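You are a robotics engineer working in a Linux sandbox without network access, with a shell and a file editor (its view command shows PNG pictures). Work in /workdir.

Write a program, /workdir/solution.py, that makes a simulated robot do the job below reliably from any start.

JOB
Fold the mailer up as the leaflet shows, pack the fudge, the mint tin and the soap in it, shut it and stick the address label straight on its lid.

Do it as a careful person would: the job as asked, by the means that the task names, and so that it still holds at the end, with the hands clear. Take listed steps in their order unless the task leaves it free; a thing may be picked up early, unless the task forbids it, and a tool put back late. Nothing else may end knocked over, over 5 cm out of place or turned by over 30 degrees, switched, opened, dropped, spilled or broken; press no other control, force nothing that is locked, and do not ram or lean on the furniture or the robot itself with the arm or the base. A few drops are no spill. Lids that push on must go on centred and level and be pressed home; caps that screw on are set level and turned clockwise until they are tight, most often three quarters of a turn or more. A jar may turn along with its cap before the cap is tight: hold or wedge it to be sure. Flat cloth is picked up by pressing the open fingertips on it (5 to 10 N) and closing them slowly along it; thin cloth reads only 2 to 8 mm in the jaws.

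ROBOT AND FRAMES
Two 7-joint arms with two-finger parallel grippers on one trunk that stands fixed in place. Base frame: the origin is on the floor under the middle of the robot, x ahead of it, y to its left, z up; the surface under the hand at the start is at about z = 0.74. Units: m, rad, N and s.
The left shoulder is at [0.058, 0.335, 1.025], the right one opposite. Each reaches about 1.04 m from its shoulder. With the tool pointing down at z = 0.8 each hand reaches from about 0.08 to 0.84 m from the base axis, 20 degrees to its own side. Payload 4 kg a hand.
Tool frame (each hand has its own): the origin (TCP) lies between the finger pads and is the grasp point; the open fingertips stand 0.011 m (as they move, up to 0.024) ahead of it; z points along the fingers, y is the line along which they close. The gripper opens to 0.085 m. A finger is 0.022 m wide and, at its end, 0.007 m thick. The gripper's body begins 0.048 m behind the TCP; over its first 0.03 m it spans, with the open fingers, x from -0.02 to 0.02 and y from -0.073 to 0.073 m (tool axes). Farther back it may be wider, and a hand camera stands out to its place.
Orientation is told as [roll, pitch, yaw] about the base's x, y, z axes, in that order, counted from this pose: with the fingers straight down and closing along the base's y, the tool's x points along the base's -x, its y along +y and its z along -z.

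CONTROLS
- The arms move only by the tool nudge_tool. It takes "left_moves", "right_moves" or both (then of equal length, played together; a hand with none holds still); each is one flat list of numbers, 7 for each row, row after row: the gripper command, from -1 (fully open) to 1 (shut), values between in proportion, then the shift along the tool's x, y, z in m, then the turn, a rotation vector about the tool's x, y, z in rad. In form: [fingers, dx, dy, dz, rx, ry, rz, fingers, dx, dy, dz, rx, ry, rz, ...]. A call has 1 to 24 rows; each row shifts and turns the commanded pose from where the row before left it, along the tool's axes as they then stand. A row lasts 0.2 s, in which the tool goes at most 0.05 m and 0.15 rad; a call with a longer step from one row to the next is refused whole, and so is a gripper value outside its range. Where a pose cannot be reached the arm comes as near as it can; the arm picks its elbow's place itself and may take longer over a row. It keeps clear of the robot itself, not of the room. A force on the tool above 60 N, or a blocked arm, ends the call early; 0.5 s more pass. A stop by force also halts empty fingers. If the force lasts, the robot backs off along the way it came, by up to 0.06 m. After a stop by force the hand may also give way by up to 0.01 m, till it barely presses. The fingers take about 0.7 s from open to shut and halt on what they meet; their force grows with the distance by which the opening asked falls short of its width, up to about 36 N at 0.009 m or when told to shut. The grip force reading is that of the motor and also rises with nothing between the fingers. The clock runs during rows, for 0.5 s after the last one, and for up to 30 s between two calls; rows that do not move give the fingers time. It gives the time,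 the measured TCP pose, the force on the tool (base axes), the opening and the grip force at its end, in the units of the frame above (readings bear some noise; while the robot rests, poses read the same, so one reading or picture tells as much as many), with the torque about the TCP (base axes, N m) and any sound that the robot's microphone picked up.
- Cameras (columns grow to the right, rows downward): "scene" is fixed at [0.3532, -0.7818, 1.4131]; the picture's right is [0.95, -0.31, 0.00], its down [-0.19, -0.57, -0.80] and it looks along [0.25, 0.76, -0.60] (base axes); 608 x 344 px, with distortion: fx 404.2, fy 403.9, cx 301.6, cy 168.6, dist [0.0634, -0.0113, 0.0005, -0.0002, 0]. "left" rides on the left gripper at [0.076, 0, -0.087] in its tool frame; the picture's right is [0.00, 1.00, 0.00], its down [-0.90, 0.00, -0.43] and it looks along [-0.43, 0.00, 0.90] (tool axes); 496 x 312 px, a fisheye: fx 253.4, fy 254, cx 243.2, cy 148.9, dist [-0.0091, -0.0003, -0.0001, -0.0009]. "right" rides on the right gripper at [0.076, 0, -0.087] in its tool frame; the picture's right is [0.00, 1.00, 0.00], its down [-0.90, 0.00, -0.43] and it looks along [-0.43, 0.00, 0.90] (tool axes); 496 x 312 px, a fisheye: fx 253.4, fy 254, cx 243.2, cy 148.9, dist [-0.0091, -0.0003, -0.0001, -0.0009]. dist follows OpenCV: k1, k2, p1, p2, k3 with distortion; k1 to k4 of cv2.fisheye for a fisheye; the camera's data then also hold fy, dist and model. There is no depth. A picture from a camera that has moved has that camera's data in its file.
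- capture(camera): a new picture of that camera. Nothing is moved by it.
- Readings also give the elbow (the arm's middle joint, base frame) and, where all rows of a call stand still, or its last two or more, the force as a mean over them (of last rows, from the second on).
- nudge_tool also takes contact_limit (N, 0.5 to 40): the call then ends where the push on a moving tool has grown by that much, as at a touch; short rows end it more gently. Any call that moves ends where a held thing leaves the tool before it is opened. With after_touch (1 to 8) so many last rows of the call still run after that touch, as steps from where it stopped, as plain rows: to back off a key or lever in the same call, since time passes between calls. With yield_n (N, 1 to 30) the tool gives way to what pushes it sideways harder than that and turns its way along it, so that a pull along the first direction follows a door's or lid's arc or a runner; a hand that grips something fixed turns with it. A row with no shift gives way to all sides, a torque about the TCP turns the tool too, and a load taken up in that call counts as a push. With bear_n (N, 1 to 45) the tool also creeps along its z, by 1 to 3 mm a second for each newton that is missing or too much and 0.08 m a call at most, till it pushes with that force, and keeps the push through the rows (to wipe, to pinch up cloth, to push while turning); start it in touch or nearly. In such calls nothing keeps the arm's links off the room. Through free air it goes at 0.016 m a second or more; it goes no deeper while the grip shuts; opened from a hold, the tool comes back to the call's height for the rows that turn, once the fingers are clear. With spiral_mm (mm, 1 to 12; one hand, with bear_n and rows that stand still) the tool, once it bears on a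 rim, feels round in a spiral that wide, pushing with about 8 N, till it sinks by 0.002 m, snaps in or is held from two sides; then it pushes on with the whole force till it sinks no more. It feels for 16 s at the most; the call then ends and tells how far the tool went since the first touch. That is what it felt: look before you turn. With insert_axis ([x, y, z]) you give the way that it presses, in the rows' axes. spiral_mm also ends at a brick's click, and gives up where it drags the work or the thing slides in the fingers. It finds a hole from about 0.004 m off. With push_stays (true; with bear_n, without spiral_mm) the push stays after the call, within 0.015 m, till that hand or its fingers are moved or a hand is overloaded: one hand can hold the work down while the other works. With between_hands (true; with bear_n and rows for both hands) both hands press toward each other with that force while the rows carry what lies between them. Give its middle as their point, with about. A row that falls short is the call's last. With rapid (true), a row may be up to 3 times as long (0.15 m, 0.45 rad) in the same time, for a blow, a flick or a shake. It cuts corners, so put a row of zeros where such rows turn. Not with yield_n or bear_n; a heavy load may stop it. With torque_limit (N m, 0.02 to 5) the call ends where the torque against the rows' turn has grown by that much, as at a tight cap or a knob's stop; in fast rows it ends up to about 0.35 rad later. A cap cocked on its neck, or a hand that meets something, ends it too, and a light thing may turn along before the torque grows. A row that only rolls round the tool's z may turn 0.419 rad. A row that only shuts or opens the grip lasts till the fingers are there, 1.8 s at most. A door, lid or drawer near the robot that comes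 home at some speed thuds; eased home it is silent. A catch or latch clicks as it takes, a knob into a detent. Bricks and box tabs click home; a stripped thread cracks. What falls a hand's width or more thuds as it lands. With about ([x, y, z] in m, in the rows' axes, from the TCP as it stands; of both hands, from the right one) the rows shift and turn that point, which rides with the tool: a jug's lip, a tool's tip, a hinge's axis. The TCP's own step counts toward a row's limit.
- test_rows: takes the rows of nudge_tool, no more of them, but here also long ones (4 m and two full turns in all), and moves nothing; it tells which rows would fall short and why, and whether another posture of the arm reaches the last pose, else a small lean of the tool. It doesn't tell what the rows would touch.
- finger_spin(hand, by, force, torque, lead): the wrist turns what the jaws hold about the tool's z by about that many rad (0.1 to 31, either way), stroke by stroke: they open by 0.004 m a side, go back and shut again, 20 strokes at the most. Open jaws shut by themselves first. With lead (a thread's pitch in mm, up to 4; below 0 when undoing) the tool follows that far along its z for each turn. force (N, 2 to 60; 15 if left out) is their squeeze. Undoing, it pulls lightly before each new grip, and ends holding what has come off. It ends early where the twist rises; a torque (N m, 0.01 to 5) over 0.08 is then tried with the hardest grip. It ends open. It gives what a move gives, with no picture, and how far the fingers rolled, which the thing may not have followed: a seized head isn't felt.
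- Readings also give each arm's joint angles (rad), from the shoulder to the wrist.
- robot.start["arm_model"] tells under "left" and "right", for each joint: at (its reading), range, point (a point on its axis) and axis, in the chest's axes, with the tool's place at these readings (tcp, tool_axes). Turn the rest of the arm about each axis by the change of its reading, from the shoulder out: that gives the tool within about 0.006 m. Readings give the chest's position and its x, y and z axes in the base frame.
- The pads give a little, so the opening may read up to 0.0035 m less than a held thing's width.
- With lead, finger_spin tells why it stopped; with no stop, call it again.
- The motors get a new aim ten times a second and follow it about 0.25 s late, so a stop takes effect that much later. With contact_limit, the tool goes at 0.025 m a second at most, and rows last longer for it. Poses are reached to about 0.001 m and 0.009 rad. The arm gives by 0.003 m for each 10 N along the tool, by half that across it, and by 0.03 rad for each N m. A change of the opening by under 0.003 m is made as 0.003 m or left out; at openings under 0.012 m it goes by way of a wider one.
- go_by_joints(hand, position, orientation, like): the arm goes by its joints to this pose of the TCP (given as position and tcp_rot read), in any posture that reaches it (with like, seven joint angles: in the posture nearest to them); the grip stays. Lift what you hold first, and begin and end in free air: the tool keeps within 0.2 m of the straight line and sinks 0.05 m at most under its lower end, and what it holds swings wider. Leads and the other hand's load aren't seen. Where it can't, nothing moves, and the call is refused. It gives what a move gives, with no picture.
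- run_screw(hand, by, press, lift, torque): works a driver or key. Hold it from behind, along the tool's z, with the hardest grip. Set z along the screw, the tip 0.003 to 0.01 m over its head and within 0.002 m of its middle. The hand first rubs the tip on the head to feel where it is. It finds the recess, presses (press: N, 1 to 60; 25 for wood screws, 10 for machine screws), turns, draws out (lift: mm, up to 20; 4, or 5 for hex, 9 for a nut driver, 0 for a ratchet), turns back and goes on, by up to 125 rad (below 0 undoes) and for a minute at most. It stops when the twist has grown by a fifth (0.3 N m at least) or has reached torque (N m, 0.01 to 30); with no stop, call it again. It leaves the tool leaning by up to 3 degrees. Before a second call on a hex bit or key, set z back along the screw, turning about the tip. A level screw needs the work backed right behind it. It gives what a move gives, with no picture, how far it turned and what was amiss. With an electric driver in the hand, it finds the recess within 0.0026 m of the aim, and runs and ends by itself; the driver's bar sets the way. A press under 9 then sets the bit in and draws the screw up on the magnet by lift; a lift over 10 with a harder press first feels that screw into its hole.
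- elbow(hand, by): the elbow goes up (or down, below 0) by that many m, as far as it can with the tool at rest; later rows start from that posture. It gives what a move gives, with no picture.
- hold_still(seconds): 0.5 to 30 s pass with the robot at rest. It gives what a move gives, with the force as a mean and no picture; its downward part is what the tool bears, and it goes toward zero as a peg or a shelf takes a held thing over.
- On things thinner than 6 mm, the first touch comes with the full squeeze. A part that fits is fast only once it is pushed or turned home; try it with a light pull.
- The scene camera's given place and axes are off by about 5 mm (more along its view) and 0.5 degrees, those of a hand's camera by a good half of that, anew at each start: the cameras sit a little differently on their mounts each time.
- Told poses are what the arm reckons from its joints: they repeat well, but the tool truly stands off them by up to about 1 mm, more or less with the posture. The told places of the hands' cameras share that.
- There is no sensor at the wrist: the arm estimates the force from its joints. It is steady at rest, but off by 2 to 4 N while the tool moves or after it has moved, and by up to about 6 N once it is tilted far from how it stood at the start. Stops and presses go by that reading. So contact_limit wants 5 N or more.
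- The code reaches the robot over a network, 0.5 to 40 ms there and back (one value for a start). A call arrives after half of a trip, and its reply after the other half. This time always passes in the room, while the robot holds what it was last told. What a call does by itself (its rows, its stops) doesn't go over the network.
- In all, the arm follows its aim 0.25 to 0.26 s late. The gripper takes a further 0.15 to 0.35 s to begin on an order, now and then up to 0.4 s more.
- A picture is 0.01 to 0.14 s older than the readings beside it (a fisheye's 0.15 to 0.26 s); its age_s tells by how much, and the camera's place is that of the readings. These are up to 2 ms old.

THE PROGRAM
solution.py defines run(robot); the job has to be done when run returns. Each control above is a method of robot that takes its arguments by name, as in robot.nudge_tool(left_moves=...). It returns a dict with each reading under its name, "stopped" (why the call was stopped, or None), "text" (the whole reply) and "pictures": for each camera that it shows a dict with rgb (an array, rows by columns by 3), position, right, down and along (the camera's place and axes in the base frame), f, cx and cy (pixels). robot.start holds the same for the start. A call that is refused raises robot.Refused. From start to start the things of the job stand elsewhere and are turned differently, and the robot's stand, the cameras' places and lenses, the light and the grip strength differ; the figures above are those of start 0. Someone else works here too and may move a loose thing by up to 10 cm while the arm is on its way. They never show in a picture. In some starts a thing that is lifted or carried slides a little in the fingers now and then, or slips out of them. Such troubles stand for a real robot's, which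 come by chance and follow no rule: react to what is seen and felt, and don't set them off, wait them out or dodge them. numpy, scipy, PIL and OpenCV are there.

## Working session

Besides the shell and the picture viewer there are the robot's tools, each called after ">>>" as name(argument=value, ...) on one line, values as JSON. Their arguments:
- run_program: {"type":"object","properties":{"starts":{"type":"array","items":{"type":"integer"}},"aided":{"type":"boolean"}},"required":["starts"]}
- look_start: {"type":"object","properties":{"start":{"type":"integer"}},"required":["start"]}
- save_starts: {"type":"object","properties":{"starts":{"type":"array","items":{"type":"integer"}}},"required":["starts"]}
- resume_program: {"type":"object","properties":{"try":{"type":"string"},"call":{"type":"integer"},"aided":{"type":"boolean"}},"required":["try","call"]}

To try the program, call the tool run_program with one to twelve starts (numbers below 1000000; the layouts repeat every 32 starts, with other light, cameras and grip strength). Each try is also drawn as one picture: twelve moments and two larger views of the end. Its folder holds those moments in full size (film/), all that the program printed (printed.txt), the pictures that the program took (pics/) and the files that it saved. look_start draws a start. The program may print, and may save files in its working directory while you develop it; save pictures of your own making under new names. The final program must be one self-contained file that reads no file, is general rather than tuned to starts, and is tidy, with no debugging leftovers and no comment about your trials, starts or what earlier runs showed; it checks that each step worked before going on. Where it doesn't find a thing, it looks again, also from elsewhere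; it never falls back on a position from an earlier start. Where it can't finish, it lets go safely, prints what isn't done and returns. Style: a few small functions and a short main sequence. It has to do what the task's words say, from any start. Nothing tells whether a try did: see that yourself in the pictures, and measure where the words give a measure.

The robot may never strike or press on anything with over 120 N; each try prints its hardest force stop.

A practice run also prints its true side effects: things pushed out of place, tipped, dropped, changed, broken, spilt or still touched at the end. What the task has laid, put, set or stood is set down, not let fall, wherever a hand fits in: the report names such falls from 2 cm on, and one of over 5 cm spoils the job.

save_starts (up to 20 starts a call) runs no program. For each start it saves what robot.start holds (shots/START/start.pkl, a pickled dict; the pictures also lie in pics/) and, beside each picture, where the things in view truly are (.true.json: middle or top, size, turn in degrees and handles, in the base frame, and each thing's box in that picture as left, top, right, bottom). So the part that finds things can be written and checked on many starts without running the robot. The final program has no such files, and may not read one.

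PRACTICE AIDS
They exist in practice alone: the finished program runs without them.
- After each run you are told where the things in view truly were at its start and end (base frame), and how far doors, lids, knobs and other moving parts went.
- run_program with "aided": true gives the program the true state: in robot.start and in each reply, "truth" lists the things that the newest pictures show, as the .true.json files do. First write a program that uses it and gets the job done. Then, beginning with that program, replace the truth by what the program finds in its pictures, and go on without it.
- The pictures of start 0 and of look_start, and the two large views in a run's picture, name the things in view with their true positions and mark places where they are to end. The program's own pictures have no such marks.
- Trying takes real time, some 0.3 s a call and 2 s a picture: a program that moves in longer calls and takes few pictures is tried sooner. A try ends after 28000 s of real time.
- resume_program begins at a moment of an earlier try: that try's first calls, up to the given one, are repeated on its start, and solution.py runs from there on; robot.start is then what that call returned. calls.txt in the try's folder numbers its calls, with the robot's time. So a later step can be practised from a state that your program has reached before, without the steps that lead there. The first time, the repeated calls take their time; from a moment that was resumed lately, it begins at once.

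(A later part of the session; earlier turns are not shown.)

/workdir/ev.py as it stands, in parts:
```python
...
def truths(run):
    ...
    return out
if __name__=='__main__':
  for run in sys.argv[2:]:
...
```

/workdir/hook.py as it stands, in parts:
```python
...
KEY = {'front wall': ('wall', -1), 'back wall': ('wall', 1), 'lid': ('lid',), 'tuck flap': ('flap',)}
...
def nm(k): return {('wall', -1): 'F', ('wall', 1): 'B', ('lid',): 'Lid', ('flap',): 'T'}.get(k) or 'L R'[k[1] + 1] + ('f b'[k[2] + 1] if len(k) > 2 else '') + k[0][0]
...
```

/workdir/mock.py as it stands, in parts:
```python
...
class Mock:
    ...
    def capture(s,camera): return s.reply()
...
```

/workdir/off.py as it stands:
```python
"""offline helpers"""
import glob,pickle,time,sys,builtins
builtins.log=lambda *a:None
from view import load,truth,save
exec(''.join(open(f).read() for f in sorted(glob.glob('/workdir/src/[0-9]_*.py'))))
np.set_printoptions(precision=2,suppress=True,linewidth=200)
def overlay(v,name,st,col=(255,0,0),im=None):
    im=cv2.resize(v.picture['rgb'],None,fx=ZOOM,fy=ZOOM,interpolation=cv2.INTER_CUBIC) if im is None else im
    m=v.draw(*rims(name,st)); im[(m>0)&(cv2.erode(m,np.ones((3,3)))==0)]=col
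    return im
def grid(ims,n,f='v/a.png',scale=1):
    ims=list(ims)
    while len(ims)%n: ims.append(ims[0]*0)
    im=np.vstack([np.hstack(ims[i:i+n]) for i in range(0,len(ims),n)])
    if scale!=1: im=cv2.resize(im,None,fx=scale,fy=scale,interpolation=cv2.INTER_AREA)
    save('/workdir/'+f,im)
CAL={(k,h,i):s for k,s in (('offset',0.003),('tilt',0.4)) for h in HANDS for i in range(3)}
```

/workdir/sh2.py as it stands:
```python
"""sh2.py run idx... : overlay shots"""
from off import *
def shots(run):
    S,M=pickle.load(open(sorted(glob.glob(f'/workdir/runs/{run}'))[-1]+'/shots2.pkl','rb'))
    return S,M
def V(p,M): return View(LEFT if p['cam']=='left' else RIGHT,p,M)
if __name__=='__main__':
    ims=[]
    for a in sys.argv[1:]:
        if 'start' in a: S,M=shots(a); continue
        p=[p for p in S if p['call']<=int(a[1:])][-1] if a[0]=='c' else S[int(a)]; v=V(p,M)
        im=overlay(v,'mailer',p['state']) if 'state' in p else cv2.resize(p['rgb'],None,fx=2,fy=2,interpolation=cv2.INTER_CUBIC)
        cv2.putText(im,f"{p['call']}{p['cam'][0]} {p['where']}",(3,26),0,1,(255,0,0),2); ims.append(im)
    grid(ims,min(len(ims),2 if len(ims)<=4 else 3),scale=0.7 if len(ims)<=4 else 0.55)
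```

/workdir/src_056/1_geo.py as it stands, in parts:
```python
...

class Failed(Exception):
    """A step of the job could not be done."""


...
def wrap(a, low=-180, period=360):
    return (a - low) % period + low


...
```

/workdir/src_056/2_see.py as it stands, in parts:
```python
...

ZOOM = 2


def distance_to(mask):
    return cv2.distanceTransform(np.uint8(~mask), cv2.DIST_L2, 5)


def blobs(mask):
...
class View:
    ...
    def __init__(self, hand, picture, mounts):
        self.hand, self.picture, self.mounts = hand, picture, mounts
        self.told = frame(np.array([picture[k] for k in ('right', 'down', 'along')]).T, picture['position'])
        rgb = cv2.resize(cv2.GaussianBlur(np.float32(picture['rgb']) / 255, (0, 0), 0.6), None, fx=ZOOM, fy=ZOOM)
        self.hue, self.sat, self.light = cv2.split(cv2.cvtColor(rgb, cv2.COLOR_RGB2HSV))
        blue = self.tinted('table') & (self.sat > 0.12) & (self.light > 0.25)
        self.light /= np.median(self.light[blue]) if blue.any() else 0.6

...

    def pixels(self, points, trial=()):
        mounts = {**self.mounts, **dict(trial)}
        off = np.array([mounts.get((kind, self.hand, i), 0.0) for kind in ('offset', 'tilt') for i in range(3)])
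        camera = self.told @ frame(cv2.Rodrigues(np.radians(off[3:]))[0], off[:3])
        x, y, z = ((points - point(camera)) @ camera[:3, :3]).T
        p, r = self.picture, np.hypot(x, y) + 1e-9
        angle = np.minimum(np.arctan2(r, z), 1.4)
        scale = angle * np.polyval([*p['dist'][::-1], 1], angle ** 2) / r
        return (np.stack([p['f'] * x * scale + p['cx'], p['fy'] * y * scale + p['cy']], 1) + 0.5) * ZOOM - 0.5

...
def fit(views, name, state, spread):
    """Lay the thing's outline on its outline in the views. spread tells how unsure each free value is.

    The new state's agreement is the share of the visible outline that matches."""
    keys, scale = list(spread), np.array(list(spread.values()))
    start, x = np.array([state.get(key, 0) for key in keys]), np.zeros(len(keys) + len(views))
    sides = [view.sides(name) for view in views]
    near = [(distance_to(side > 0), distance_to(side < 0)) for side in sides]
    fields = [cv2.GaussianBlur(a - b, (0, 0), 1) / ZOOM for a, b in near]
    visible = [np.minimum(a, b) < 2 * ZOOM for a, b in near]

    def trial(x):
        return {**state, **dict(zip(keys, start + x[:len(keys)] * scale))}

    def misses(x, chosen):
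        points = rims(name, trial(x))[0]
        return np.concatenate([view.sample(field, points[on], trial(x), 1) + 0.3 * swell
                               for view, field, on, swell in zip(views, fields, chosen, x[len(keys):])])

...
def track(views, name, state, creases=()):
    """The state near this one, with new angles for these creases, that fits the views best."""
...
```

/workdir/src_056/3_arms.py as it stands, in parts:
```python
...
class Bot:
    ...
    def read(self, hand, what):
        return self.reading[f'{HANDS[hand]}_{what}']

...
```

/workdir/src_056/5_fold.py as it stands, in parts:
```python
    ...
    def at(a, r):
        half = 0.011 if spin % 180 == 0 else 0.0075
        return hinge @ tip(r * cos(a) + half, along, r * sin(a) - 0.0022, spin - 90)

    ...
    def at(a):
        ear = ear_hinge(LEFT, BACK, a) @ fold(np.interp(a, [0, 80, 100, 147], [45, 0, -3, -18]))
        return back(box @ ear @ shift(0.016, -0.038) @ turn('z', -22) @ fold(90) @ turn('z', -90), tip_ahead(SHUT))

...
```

```bash
cd /workdir && for s in 64 83 75; do echo "### $s"; grep -B7 -A3 "== wings" runs/057_start$s/log.txt | grep "look\|>>" | cut -c1-170; c=$(grep "== wings" runs/057_start$s/log.txt | awk '{print $4}'); ./mv 057_start$s $((c+3)) $((c+8)); done; python3 sh2.py 057_start86 c437 057_start95 c469 057_start88 c60 c66
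```

```text
### 64
  look 477 t802 (535,24,-89.5) q0.89 err 3.5,3.1,-0.5 Lid=-2/-1
  look 484 t826 (536,24,-89.7) q0.88 err 3.1,3.4,-0.7 Lid=-2/-1 Rw=90
  look 490 t835 (539,22,-91.0) q0.96 err 3.8,-0.4,0.0 Lid=-2 T=57/61 Lw=97/90 Rw=104/96
   >> 498 shut_lid:996 stopped in row 3 (right hand): the held thing left the tool; the commanded pose is now the measured one
493 shut_lid:991 r:e1,1,11 F-3,-1,20 w61 g6
494 shut_lid:992 l:e0,0,2 F0,-2,3 w45 g1 T=129 Lid=8 Rw=91
495 shut_lid:993 l:e1,0,2 F2,-1,3 w46 g5 T=131 Lid=65
496 shut_lid:994 l:e9,0,24 F2,5,33 w54 g41 Lid=68 T=117
498 shut_lid:996 l:e0,0,-35 F0,0,-1 w45 g0 r:e27,101,-83 F-1,0,0 w60 g0 | (0.522, 0.023, -91.0, 0) T=82 Lid=43
   >> 498 shut_lid:996 stopped in row 3 (right hand): the held thing left the tool; the commanded pose is now the measured one
### 83
  look 443 t777 (537,24,-90.3) q0.90 err 4.8,1.1,-0.3 Lid=-2/-1
  look 450 t801 (538,23,-89.8) q0.88 err 4.2,0.4,0.2 Lid=-2/-1 Rw=89
  look 456 t812 (541,25,-90.5) q0.95 err 4.2,0.7,0.5 Lid=-2 T=57/62 Lw=104/93 Rw=102/94
   >> 464 shut_lid:996 stopped in row 3 (right hand): the held thing left the tool; the commanded pose is now the measured one
459 shut_lid:991 r:e1,1,12 F-3,-2,22 w62 g8
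460 shut_lid:992 l:e-1,0,1 F2,0,3 w45 g1 T=128 Lid=8
461 shut_lid:993 l:e0,0,3 F1,-1,5 w46 g4 T=130 Rw=96 Lid=63
462 shut_lid:994 l:e9,0,24 F2,5,35 w53 g39 Lid=67 T=117
464 shut_lid:996 l:e-1,0,-35 F2,-1,0 w42 g1 r:e25,101,-82 F1,0,0 w60 g0 | (0.523, 0.026, -91.0, 0) T=85 Lid=42 Rw=94
   >> 464 shut_lid:996 stopped in row 3 (right hand): the held thing left the tool; the commanded pose is now the measured one
### 75
  look 482 t837 (534,22,-90.5) q0.79 err 1.4,2.3,0.5 Lid=-3/-1
  look 489 t861 (536,25,-89.9) q0.81 err 2.3,3.9,0.1 Lid=-3/-1 Rw=89
  look 495 t870 (538,23,-91.7) q0.90 err 2.1,0.7,0.3 Lid=-3 T=55/61 Lw=104/88 Rw=102/95
   >> 503 shut_lid:996 stopped in row 3 (left hand): the held thing left the tool; the commanded pose is now the measured one
  look 509 t919 (537,24,-91.4) q0.95 err 0.7,2.4,0.6 Lid=92
498 shut_lid:991 r:e2,1,11 F-3,-1,22 w62 g6
499 shut_lid:992 l:e-1,0,2 F-1,-2,3 w45 g1 T=127 Lid=8
500 shut_lid:993 l:e-1,-1,2 F-2,-1,4 w46 g4 Lid=65 Lw=89
501 shut_lid:994 l:e3,-1,11 F0,0,17 w53 g24 Lid=83 T=96
502 shut_lid:995 | (0.536, 0.022, -91.0, 0)
503 shut_lid:996 l:e0,1,-36 F-2,-1,-1 w45 g0 r:e28,101,-85 F1,0,0 w60 g0 | (0.536, 0.022, -92.0, 0) Lid=80 T=98
   >> 503 shut_lid:996 stopped in row 3 (left hand): the held thing left the tool; the commanded pose is now the measured one
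```

View /workdir/v/a.png

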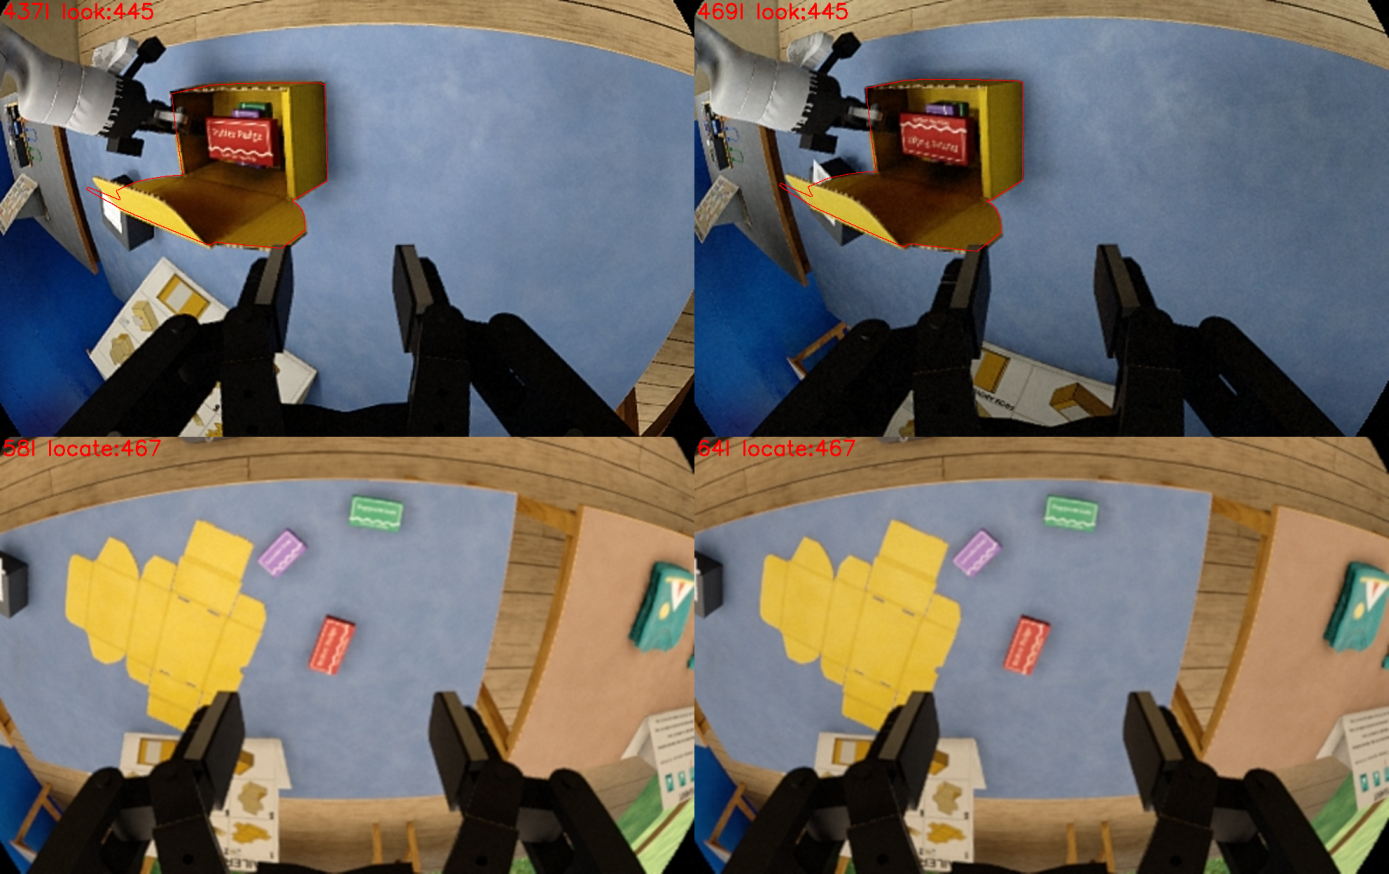

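```bash
cd /workdir && cat > solution.py <<'EOF'
import numpy as np, cv2
def run(robot):
    ims=[]; T={}
    for c in ('left','right','scene'):
        r=robot.capture(camera=c); ims.append(r['pictures'][c]['rgb']); T.update({t['name']:t for t in r['truth']})
    cv2.imwrite('jam.png',np.hstack([cv2.resize(i,None,fx=1.7,fy=1.7) for i in ims[:2]])[...,::-1])
    with open('log.txt','w') as f:
        for n,t in T.items(): print(n,t['centre'],t.get('yaw'),t.get('tilt'),t.get('now'),file=f)
        print({k:v for k,v in r.items() if 'position' in k or 'rot' in k},file=f)
EOF
```

```text
(no output)
```

>>> resume_program(try="057_start64", call=496, aided=true)

```text
start 64: the program crashed; ended at 860 s after 3 calls; force stops 0; side effects: post box lid is still touched; post box flap is still touched; post box right side is still touched; post box right roll is still touched; picture: runs/058_start64/film.png
truly, at the start (base frame, m): mailer middle [0.63, -0.033, 0.741], turned 138.0 degrees; fudge middle [0.671, 0.251, 0.748], turned -102.0 degrees; mailer inside top [0.627, -0.036, 0.743], turned 138.0 degrees; mint tin middle [0.567, 0.365, 0.748], turned -136.0 degrees; soap middle [0.501, 0.246, 0.748], turned 88.0 degrees; address label middle [0.684, -0.423, 0.816], turned -108.0 degrees; mailer lid middle [0.504, -0.17, 0.741], turned to -0.0 degrees (shut 90.0, open 0.0); mailer tuck flap middle [0.445, -0.235, 0.741], turned to -0.0 degrees (shut 90.0, open 0.0); mailer left lid wing middle [0.587, -0.246, 0.741], turned to 0.0 degrees (shut 90.0, open 0.0); mailer back wall middle [0.566, -0.102, 0.741], turned to -0.0 degrees (shut 90.0, open 0.0); mailer right lid wing middle [0.421, -0.094, 0.741], turned to 0.0 degrees (shut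 90.0, open 0.0); mailer left back ear middle [0.657, -0.183, 0.741], turned to 0.0 degrees (shut 90.0, open 0.0); mailer right back ear middle [0.478, -0.019, 0.741], turned to 0.0 degrees (shut 90.0, open 0.0); mailer left outer wall middle [0.728, -0.123, 0.741], turned to -0.0 degrees (shut 90.0, open 0.0); mailer right inner wall middle [0.476, 0.108, 0.741], turned to 0.0 degrees (shut 90.0, open 0.0); mailer left wall top middle [0.756, -0.148, 0.741], turned to 0.0 degrees (shut 90.0, open 0.0)
truly, at the end (base frame, m): address label middle [0.684, -0.423, 0.816], turned -108.0 degrees; mailer right wall top middle [0.533, -0.072, 0.81], turned to 89.9 degrees (shut 90.0, open 0.0); mailer right lid wing middle [0.528, -0.064, 0.807], turned to 91.4 degrees (shut 90.0, open 0.0); mailer lid middle [0.539, 0.022, 0.831], turned to 68.0 degrees (shut 90.0, open 0.0); mailer tuck flap middle [0.489, 0.023, 0.82], turned to 116.9 degrees (shut 90.0, open 0.0); mailer right outer wall middle [0.533, -0.076, 0.776], turned to 90.3 degrees (shut 90.0, open 0.0); mailer right inner wall middle [0.533, -0.069, 0.776], turned to 89.5 degrees (shut 90.0, open 0.0); mailer front wall middle [0.476, 0.023, 0.776], turned to 90.0 degrees (shut 90.0, open 0.0); mailer back wall middle [0.593, 0.021, 0.776], turned to 91.1 degrees (shut 90.0, open 0.0); label feeder middle [0.716, -0.433, 0.777], turned -108.0 degrees
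truly, parts that move: mailer lid turns from 90 (shut) to 0 (open) degrees: -0 at the start, -3.4 to 68 on the way, 68 at the end; mailer tuck flap turns from 90 (shut) to 0 (open) degrees: -0 at the start, -0 to 130.6 on the way, 116.9 at the end; mailer left lid wing turns from 90 (shut) to 0 (open) degrees: 0 at the start, -2.6 to 163 on the way, 89.5 at the end; mailer back wall turns from 90 (shut) to 0 (open) degrees: -0 at the start, -0 to 143.7 on the way, 91.1 at the end; mailer right lid wing turns from 90 (shut) to 0 (open) degrees: 0 at the start, 0 to 161.3 on the way, 91.4 at the end; mailer left back ear turns from 90 (shut) to 0 (open) degrees: 0 at the start, -17.4 to 152.5 on the way, 89.5 at the end; mailer right back ear turns from 90 (shut) to 0 (open) degrees: 0 at the start, -5.3 to 153 on the way, 90 at the end; mailer left outer wall turns from 90 (shut) to 0 (open) degrees: -0 at the start, -0 to 90.5 on the way, 89.6 at the end
Traceback (most recent call last):
  File "solution.py", line 8, in run
    for n,t in T.items(): print(n,t['centre'],t.get('yaw'),t.get('tilt'),t.get('now'),file=f)
                                  ~^^^^^^^^^^
KeyError: 'centre'
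```

```bash
cd /workdir && ./lg2; cp runs/058*/jam.png v/a.png
```

```text
#### runs/058_start64
mailer [0.535, 0.022, 0.741] -91.0 0 None
fudge [0.54, 0.024, 0.783] -92.0 0 None
  File "solution.py", line 8, in run
    for n,t in T.items(): print(n,t['centre'],t.get('yaw'),t.get('tilt'),t.get('now'),file=f)
                                  ~^^^^^^^^^^
KeyError: 'centre'
```

View /workdir/v/a.png

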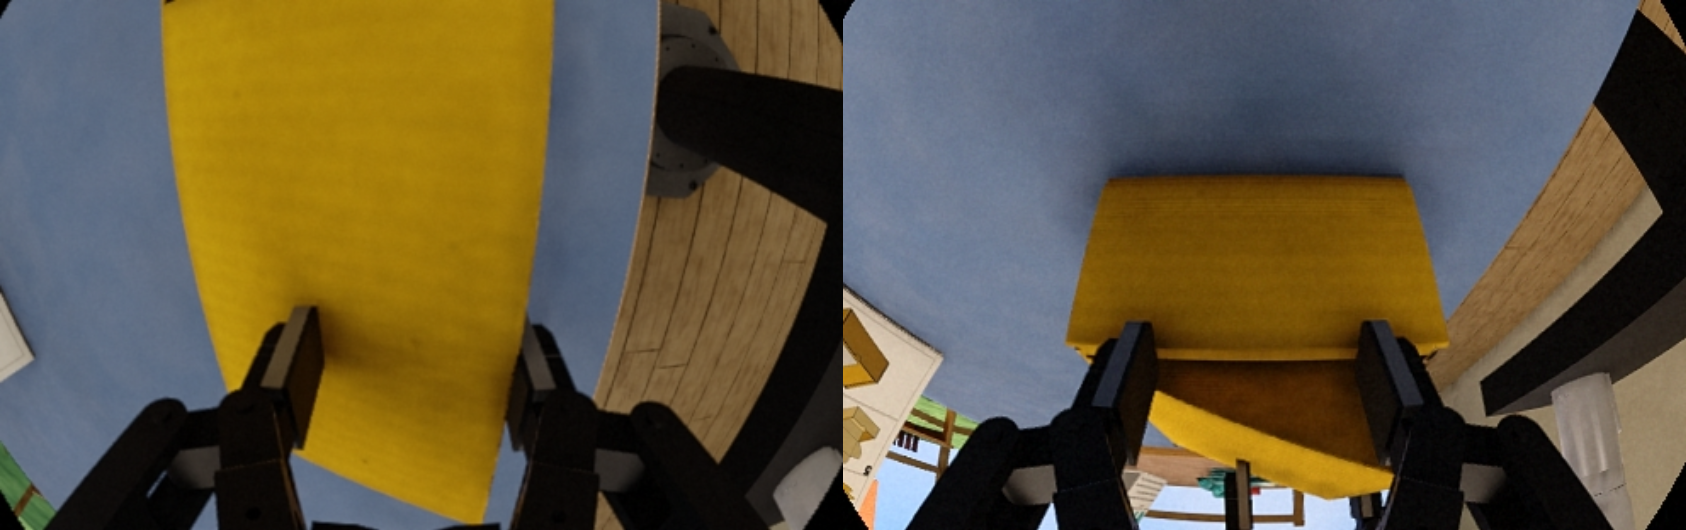

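```bash
cd /workdir && cat > t6.py <<'EOF'
from sh2 import *
for s in (64,65,67,75,83,86,88,95):
    S,M=shots(f'057_start{s}'); o=f'{s}'
    for cam in ('left','right'):
        R=[]
        for p in S:
            if p['cam']!=cam: continue
            a=np.float32(p['rgb']); r,g,b=a.transpose(2,0,1); m=(b>1.08*r)&(b>g)&(b>40)&(b<2.5*r)
            c=np.median(a[m],0); R.append([c[0]/c[2],c[1]/c[2],c[2],m.mean()])
        R=np.array(R); o+=f' | {R.min(0)} {R.max(0)}'
    print(o)
EOF
python3 t6.py; ls shots | wc -l
```

```text
64 | [  0.71   0.79 118.     0.14] [  0.74   0.84 152.     0.76] | [  0.76   0.84 142.     0.3 ] [  0.77   0.85 162.     0.54]
65 | [  0.73   0.83 127.     0.29] [  0.74   0.84 153.     0.62] | [  0.76   0.85 136.     0.31] [  0.77   0.86 158.     0.46]
67 | [  0.76   0.86 142.     0.22] [  0.77   0.87 180.     0.72] | [  0.71   0.84 132.     0.29] [  0.72   0.85 160.     0.5 ]
75 | [  0.79   0.86 145.     0.08] [  0.81   0.89 198.     0.73] | [  0.75   0.85 178.     0.28] [  0.77   0.86 205.     0.62]
83 | [  0.76   0.84 150.     0.07] [  0.79   0.86 191.     0.7 ] | [  0.79   0.86 142.     0.26] [  0.8    0.87 168.     0.47]
86 | [  0.65   0.78 134.     0.13] [  0.73   0.84 184.     0.72] | [  0.78   0.86 147.     0.26] [  0.8    0.88 169.     0.48]
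88 | [  0.82   0.89 146.     0.29] [  0.84   0.9  178.     0.49] | [  0.69   0.82 159.     0.31] [  0.71   0.84 182.     0.52]
95 | [  0.62   0.76 102.     0.13] [  0.71   0.84 169.     0.72] | [  0.7    0.82 142.     0.27] [  0.74   0.84 197.     0.5 ]
32
```

```bash
cd /workdir && cat view.py | head -20; cat > t6.py <<'EOF'
from ev import *
def feat(p):
    a=cv2.resize(cv2.GaussianBlur(np.float32(p['rgb']),(0,0),.6),None,fx=2,fy=2); r,g,b=a.transpose(2,0,1); m=(b>1.08*r)&(b>g)&(b>40)&(b<2.5*r)
    return a/np.median(a[m],0)
if __name__=='__main__':
  ims=[]
  for s in (64,75,83,86,88,95):
    run=f'057_start{s}'; S,M=shots(run)
    im=np.zeros((330,540,3),np.float32); n=np.zeros((330,540))
    for p in [p for p in S if p['cam']=='left'][::4]:
        a=feat(p); h,sa,v=cv2.split(cv2.cvtColor(a,cv2.COLOR_RGB2HSV)); k=v>0.3
        x=np.int32(wrap(h[k],-120)*1.5+180).clip(0,539); y=np.int32(300-sa[k]*300)
        np.add.at(im,(y,x),cv2.resize(p['rgb'],None,fx=2,fy=2)[k]); np.add.at(n,(y,x),1)
    w=np.clip(np.log10(n+1)/2.5-0.2,0,1)[...,None]; im=np.uint8(im/np.maximum(n,1)[...,None]*w+255*(1-w))
    for hh in range(-120,240,30): cv2.putText(im,str(hh),(int(hh*1.5+180),320),0,.35,(0,0,0)); im[300:310,int(hh*1.5+180)]=0
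    for ss in range(0,300,30): im[ss,::4]=0
    cv2.putText(im,str(s),(5,20),0,.6,(0,0,0)); ims.append(im)
  grid(ims,3)
EOF
python3 t6.py
```

```text
import pickle, cv2, numpy as np, sys
def load(s): return pickle.load(open(f'/workdir/shots/{s}/start.pkl','rb'))
def save(name,rgb,scale=1):
    if scale!=1: rgb=cv2.resize(rgb,None,fx=scale,fy=scale,interpolation=cv2.INTER_CUBIC)
    cv2.imwrite(name,rgb[:,:,::-1])
import json,glob
def truth(s):
    T={}
    for f in sorted(glob.glob(f'/workdir/shots/{s}/pics/*.true.json')):
        for t in json.load(open(f))['things']: T[t['name']]=t
    return T
```

View /workdir/v/a.png

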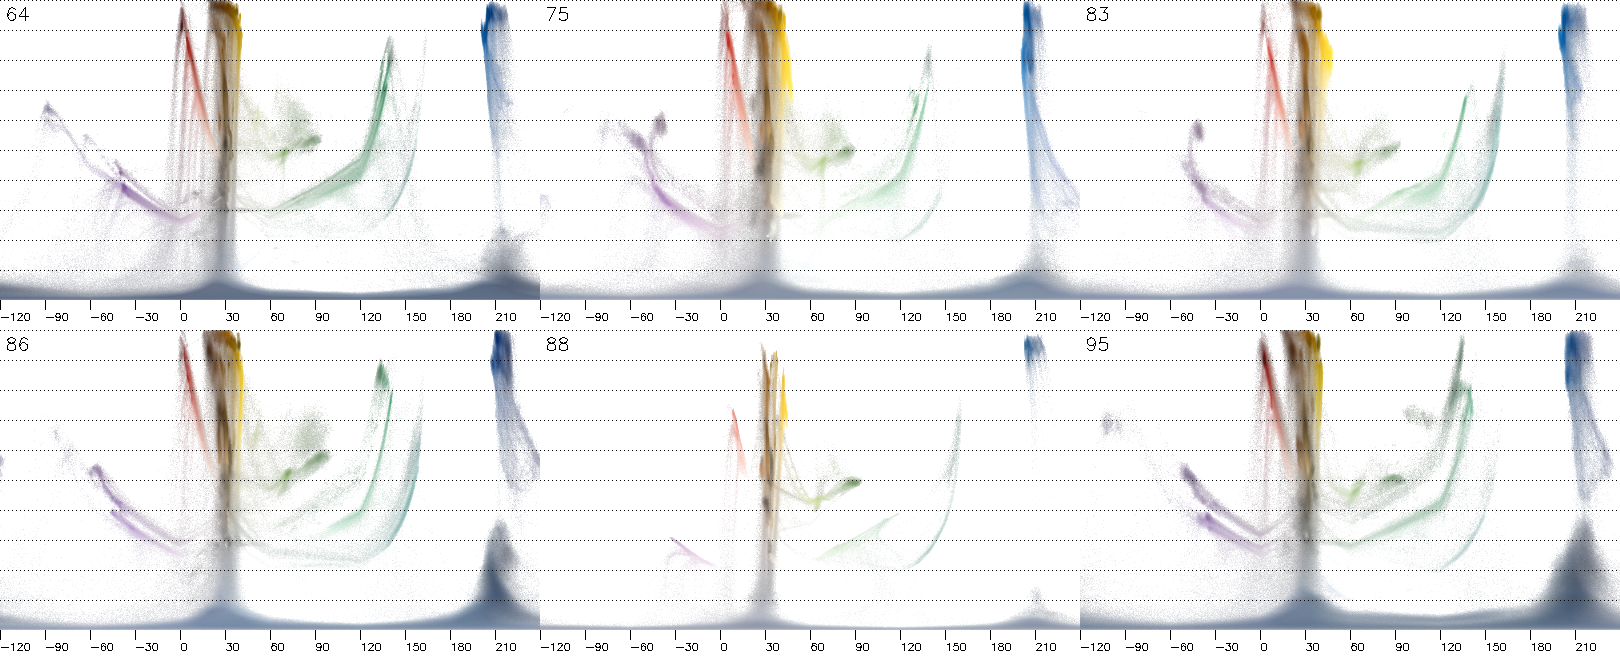

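```bash
cd /workdir && python3 - <<'EOF'
s=open('src/2_see.py').read()
a=s.index("        rgb = cv2.resize"); b=s.index("    def pixels(")
s=s[:a]+'''        rgb = cv2.resize(cv2.GaussianBlur(np.float32(picture['rgb']), (0, 0), 0.6), None, fx=ZOOM, fy=ZOOM)
        r, g, b = cv2.split(rgb)
        blue = (b > np.maximum(1.08 * r, g)) & (b > 40) & (b < 2.5 * r)
        table = np.median(rgb[blue], 0) if blue.any() else 150
        self.hue, self.sat, self.light = cv2.split(cv2.cvtColor(rgb / table, cv2.COLOR_RGB2HSV))

    def mask(self, name):
        return np.any([(wrap(self.hue, hue[0]) <= hue[1]) & (sat[0] <= self.sat) & (self.sat <= sat[1]) & (self.light > light)
                       for hue, sat, light in COLOURS[name]], 0)

    def sides(self, name):
        """+1 where the picture shows the thing, -1 where it shows what lies behind it, 0 where it can't tell."""
        thing = cv2.morphologyEx(np.uint8(self.mask(name)), cv2.MORPH_CLOSE, np.ones((5, 5)))
        return np.where(thing, 1, -1 if name == 'label' else -np.int8(self.mask('table')))

'''+s[b:]
s=s.replace("ZOOM = 2\n","""ZOOM = 2
# Ranges of hue and saturation and the least brightness, in a picture balanced so that the table is grey.
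COLOURS = {'table': [((0, 360), (0, 0.13), 0.3), ((180, 240), (0, 0.45), 0.25)],
           'mailer': [((36, 55), (0.62, 1), 0.5), ((12, 40), (0.86, 1), 0.15)],
           'mint tin': [((80, 150), (0.22, 1), 0.2)], 'soap': [((248, 350), (0.19, 1), 0.25)],
           'fudge': [((-10, 15), (0.45, 1), 0.25)], 'label': [((0, 60), (0.1, 0.45), 1.45)]}
""")
s=s.replace("""    visible = [np.minimum(a, b) < 2 * ZOOM for a, b in near]
""","""    visible = [distance_to((side == 0) & (a + b > 6 * ZOOM)) > abs(a - b) for side, (a, b) in zip(sides, near)]
""")
open('src/2_see.py','w').write(s)
s=open('src/1_geo.py').read()
a=s.index("HUES = "); b=s.index("\n\nclass Failed")
open('src/1_geo.py','w').write(s[:a]+s[b:])
s=open('ev.py').read()
a=s.index("if __name__")
s=s[:a]+'''def one(run):
    S,M=shots(run); T=truths(run); i=0; E=[]; o=''
    while i<len(S):
        p=S[i]; g=[p]; i+=1
        if 'state' not in p: continue
        if i<len(S) and S[i]['call']==p['call']+1: g.append(S[i]); i+=1
        if p['call']<int(sys.argv[1]): continue
        seen={t['name']:t for q in g for t in q['truth']}
        if 'mailer' not in seen: continue
        t=dict(x=seen['mailer']['centre'][0],y=seen['mailer']['centre'][1],yaw=seen['mailer']['yaw'])
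        t.update({KEY[n[7:]]:v['now'] for n,v in seen.items() if 'now' in v})
        st={**p['state'],**{k:(v+0.004 if k in('x','y') else v+2 if k=='yaw' else v-5 if k in p['creases'] else v) for k,v in t.items()}}
        r=track([V(q,M) for q in g],'mailer',st,p['creases'])
        e=[(r['x']-t['x'])*1000,(r['y']-t['y'])*1000,wrap(r['yaw']-t['yaw']),r['agreement']]; E.append(e)
        bad=[f"{nm(c)}={r[c]:.0f}/{t[c]:.0f}" for c in p['creases'] if c in t and abs(r[c]-t[c])>7]
        if bad or max(map(abs,e[:2]))>2.5 or abs(e[2])>1.3 or e[3]<.88: o+=f"\\n   {p['call']} {len(g)} {np.array(e)} {' '.join(bad)}"
    return f'{run} mean {np.mean(E,0)} sd {np.std(E,0)}'+o
if __name__=='__main__':
    import multiprocessing; cv2.setNumThreads(1)
    for o in multiprocessing.Pool(2).imap(one,sys.argv[2:]): print(o)
'''
open('ev.py','w').write(s)
EOF
cat > t4.py <<'EOF'
from sh2 import *
ims=[]
for r,c,n in eval(sys.argv[1]):
    S,M=shots(r if 'start' in str(r) else f'057_start{r}'); p=[p for p in S if p['call']<=c][-1]; v=V(p,M); s=v.sides(n)
    im=cv2.resize(p['rgb'],None,fx=2,fy=2); im[s>0]=255; im[s<0]=(0,0,90); ims.append(im)
grid(ims,3,scale=0.55)
EOF
python3 t4.py "(86,437,'mailer'),(95,469,'mailer'),(75,495,'mailer'),(88,60,'mailer'),(88,60,'soap'),(64,490,'mailer')"; OMP_NUM_THREADS=1 python3 ev.py 0 057_start{64,75,83,86,95,67}
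```

```text
057_start64 mean [ 0.97  0.3  -0.1   0.9 ] sd [1.46 0.85 0.37 0.06]
   88 2 [ 3.89  0.18 -0.84  0.83] 
   96 2 [ 4.84 -0.44  0.1   0.88] 
   104 2 [ 4.42  0.13 -0.18  0.91] 
   120 2 [ 3.38  2.49 -0.22  0.85] 
   128 2 [-0.53 -1.71  0.51  0.87] 
   144 2 [ 2.78  1.79 -0.56  0.83] 
   157 2 [ 1.59 -2.03 -0.72  0.79] 
   170 2 [-0.77  0.94  0.36  0.81] 
   178 2 [ 0.98  0.35 -0.28  0.87] 
   194 2 [ 0.07 -0.72 -0.17  0.87] 
   221 2 [-0.85  0.15 -0.4   0.85] 
   231 2 [-1.07  0.4  -0.24  0.86] 
   239 1 [0.68 0.42 0.42 0.78] 
   259 1 [1.93 0.83 0.06 0.87] 
   295 1 [-0.58 -0.07 -0.36  0.89] F=96/88
   375 1 [-0.03  0.61 -0.17  0.87] 
   458 1 [1.34 1.14 0.74 0.98] T=69/61
   503 2 [ 1.68  0.65 -0.19  0.76] 
057_start75 mean [ 0.05  1.26 -0.16  0.85] sd [1.34 1.07 0.41 0.08]
   49 2 [-0.87  2.23 -0.35  0.86] 
   57 2 [-0.4   1.37 -0.3   0.83] 
   65 2 [-1.06  2.11 -0.66  0.83] 
   73 2 [-0.02  1.06 -0.08  0.83] 
   81 2 [-0.17  0.73 -0.03  0.82] 
   97 2 [-1.56  1.57 -0.59  0.88] 
   111 2 [-1.8   0.91 -0.27  0.87] 
   124 2 [-1.54 -0.89 -0.    0.78] 
   132 2 [-0.37 -1.4  -0.27  0.71] 
   149 2 [ 1.45 -1.13 -0.53  0.74] Lbe=79/86
   166 2 [-0.1   1.   -0.98  0.74] 
   176 2 [ 0.32 -0.93 -0.99  0.75] Lbe=79/86
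   186 2 [-0.23 -0.17 -0.87  0.72] Lbe=79/86
   194 1 [ 1.72  1.43 -0.27  0.82] 
   206 1 [-0.21  1.39  0.11  0.88] 
   239 1 [-0.43  1.73 -0.23  0.83] 
   263 1 [-1.28  1.82 -0.33  0.86] 
   293 2 [-0.74  0.17 -0.3   0.82] 
   300 1 [-0.7   0.05  0.05  0.77] 
   312 1 [-0.68  1.52 -0.63  0.87] 
   320 1 [-0.37 -0.02 -0.44  0.86] 
   371 1 [3.63 2.35 0.32 0.73] 
   409 1 [3.53 1.98 0.37 0.71] 
   438 1 [3.69 2.31 0.3  0.72] 
   453 1 [-0.73  2.78 -0.76  0.97] 
   482 1 [-0.9   2.07  0.01  0.85] 
   489 1 [-0.51  1.77 -0.23  0.85] 
057_start83 mean [ 1.41 -0.65  0.07  0.89] sd [1.02 1.34 0.52 0.06]
   85 2 [ 3.28 -2.4  -0.26  0.92] 
   117 2 [ 2.25 -3.07 -0.41  0.84] 
   130 2 [ 2.44 -2.8   0.53  0.85] 
   143 2 [ 0.03 -0.75 -0.15  0.8 ] 
   151 2 [-0.32 -0.5  -0.25  0.74] 
   168 2 [ 1.11 -2.32  0.89  0.86] 
   195 2 [-1.12  0.42 -0.35  0.77] 
   205 2 [ 0.68 -0.92  0.65  0.82] 
   213 1 [-1.17  3.15  0.5   0.81] 
   225 1 [ 1.98 -0.55  1.02  0.85] 
   233 1 [3.38 1.26 0.86 0.82] 
   262 2 [ 1.23 -0.51 -0.34  0.8 ] 
   269 1 [ 0.64 -2.17 -0.75  0.86] F=95/88
057_start86 mean [-0.03  0.89 -0.03  0.87] sd [1.17 1.   0.41 0.06]
   105 2 [1.91 2.91 0.16 0.91] 
   113 2 [0.05 1.4  0.33 0.83] 
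   129 2 [1.31 1.11 0.32 0.8 ] 
   142 2 [ 1.64 -1.57  0.28  0.81] 
   155 2 [-1.64  0.87  0.26  0.78] 
   172 2 [-1.46 -1.42  0.56  0.76] 
   189 2 [-1.74  1.24  0.3   0.82] 
   199 2 [-2.3   0.93 -0.29  0.79] 
   209 2 [-2.17  1.71 -0.35  0.8 ] 
   217 1 [-0.35  2.59  0.25  0.84] 
   237 1 [0.7  2.5  0.21 0.9 ] 
   266 2 [-0.08  0.44 -0.14  0.79] 
   273 1 [-1.28 -0.48 -0.09  0.79] F=95/88
   373 1 [ 0.17  0.89 -0.75  0.88] 
057_start95 mean [ 0.49  0.93 -0.05  0.88] sd [1.25 1.06 0.35 0.07]
   97 2 [0.04 3.17 0.4  0.86] 
   105 2 [ 1.59 -2.    0.37  0.84] 
   121 2 [ 1.54  2.54 -0.45  0.85] 
   134 2 [ 1.63  0.26 -0.28  0.87] 
   147 2 [-1.84  0.69  0.23  0.8 ] 
   155 2 [1.41 1.08 0.49 0.81] 
   172 2 [-1.67 -1.63  0.02  0.83] 
   189 2 [-1.22  0.06 -0.23  0.87] 
   199 2 [-1.6   0.7   0.43  0.81] 
   209 2 [-0.56  0.74  0.54  0.82] 
   217 1 [-1.9   1.47  0.41  0.85] 
   229 1 [2.03 1.05 0.34 0.86] 
   237 1 [2.   1.59 0.15 0.77] 
   245 1 [ 2.15  2.29 -0.16  0.78] 
   274 2 [-1.35  0.37 -0.53  0.87] 
   281 1 [ 0.75  1.93 -0.86  0.78] 
   301 1 [ 0.58  1.81 -0.26  0.88] 
   325 1 [ 0.91  2.01 -0.6   0.82] 
057_start67 mean [-1.71 -0.    0.22  0.84] sd [1.36 1.54 0.33 0.06]
   73 2 [-2.13  2.55  0.58  0.95] 
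   81 2 [-3.34  2.27 -0.39  0.93] 
   89 2 [-3.1  -0.78 -0.22  0.89] 
   97 2 [-3.13 -0.56  0.06  0.85] 
   105 2 [-3.29 -0.92  0.07  0.86] 
   121 2 [0.78 2.27 0.04 0.78] 
   134 2 [ 1.48 -2.63 -0.02  0.78] 
   147 2 [-2.91  0.    0.56  0.76] 
   155 2 [-0.45  0.08  0.4   0.78] 
   172 2 [-1.57 -2.95  0.53  0.81] 
   189 2 [-1.72 -0.31  0.17  0.82] 
   199 2 [-1.98 -0.52  0.59  0.8 ] 
   209 2 [-1.77  0.23  0.06  0.83] 
   219 2 [-1.53 -0.37  0.32  0.82] 
   229 2 [-1.83 -0.12 -0.07  0.83] 
```

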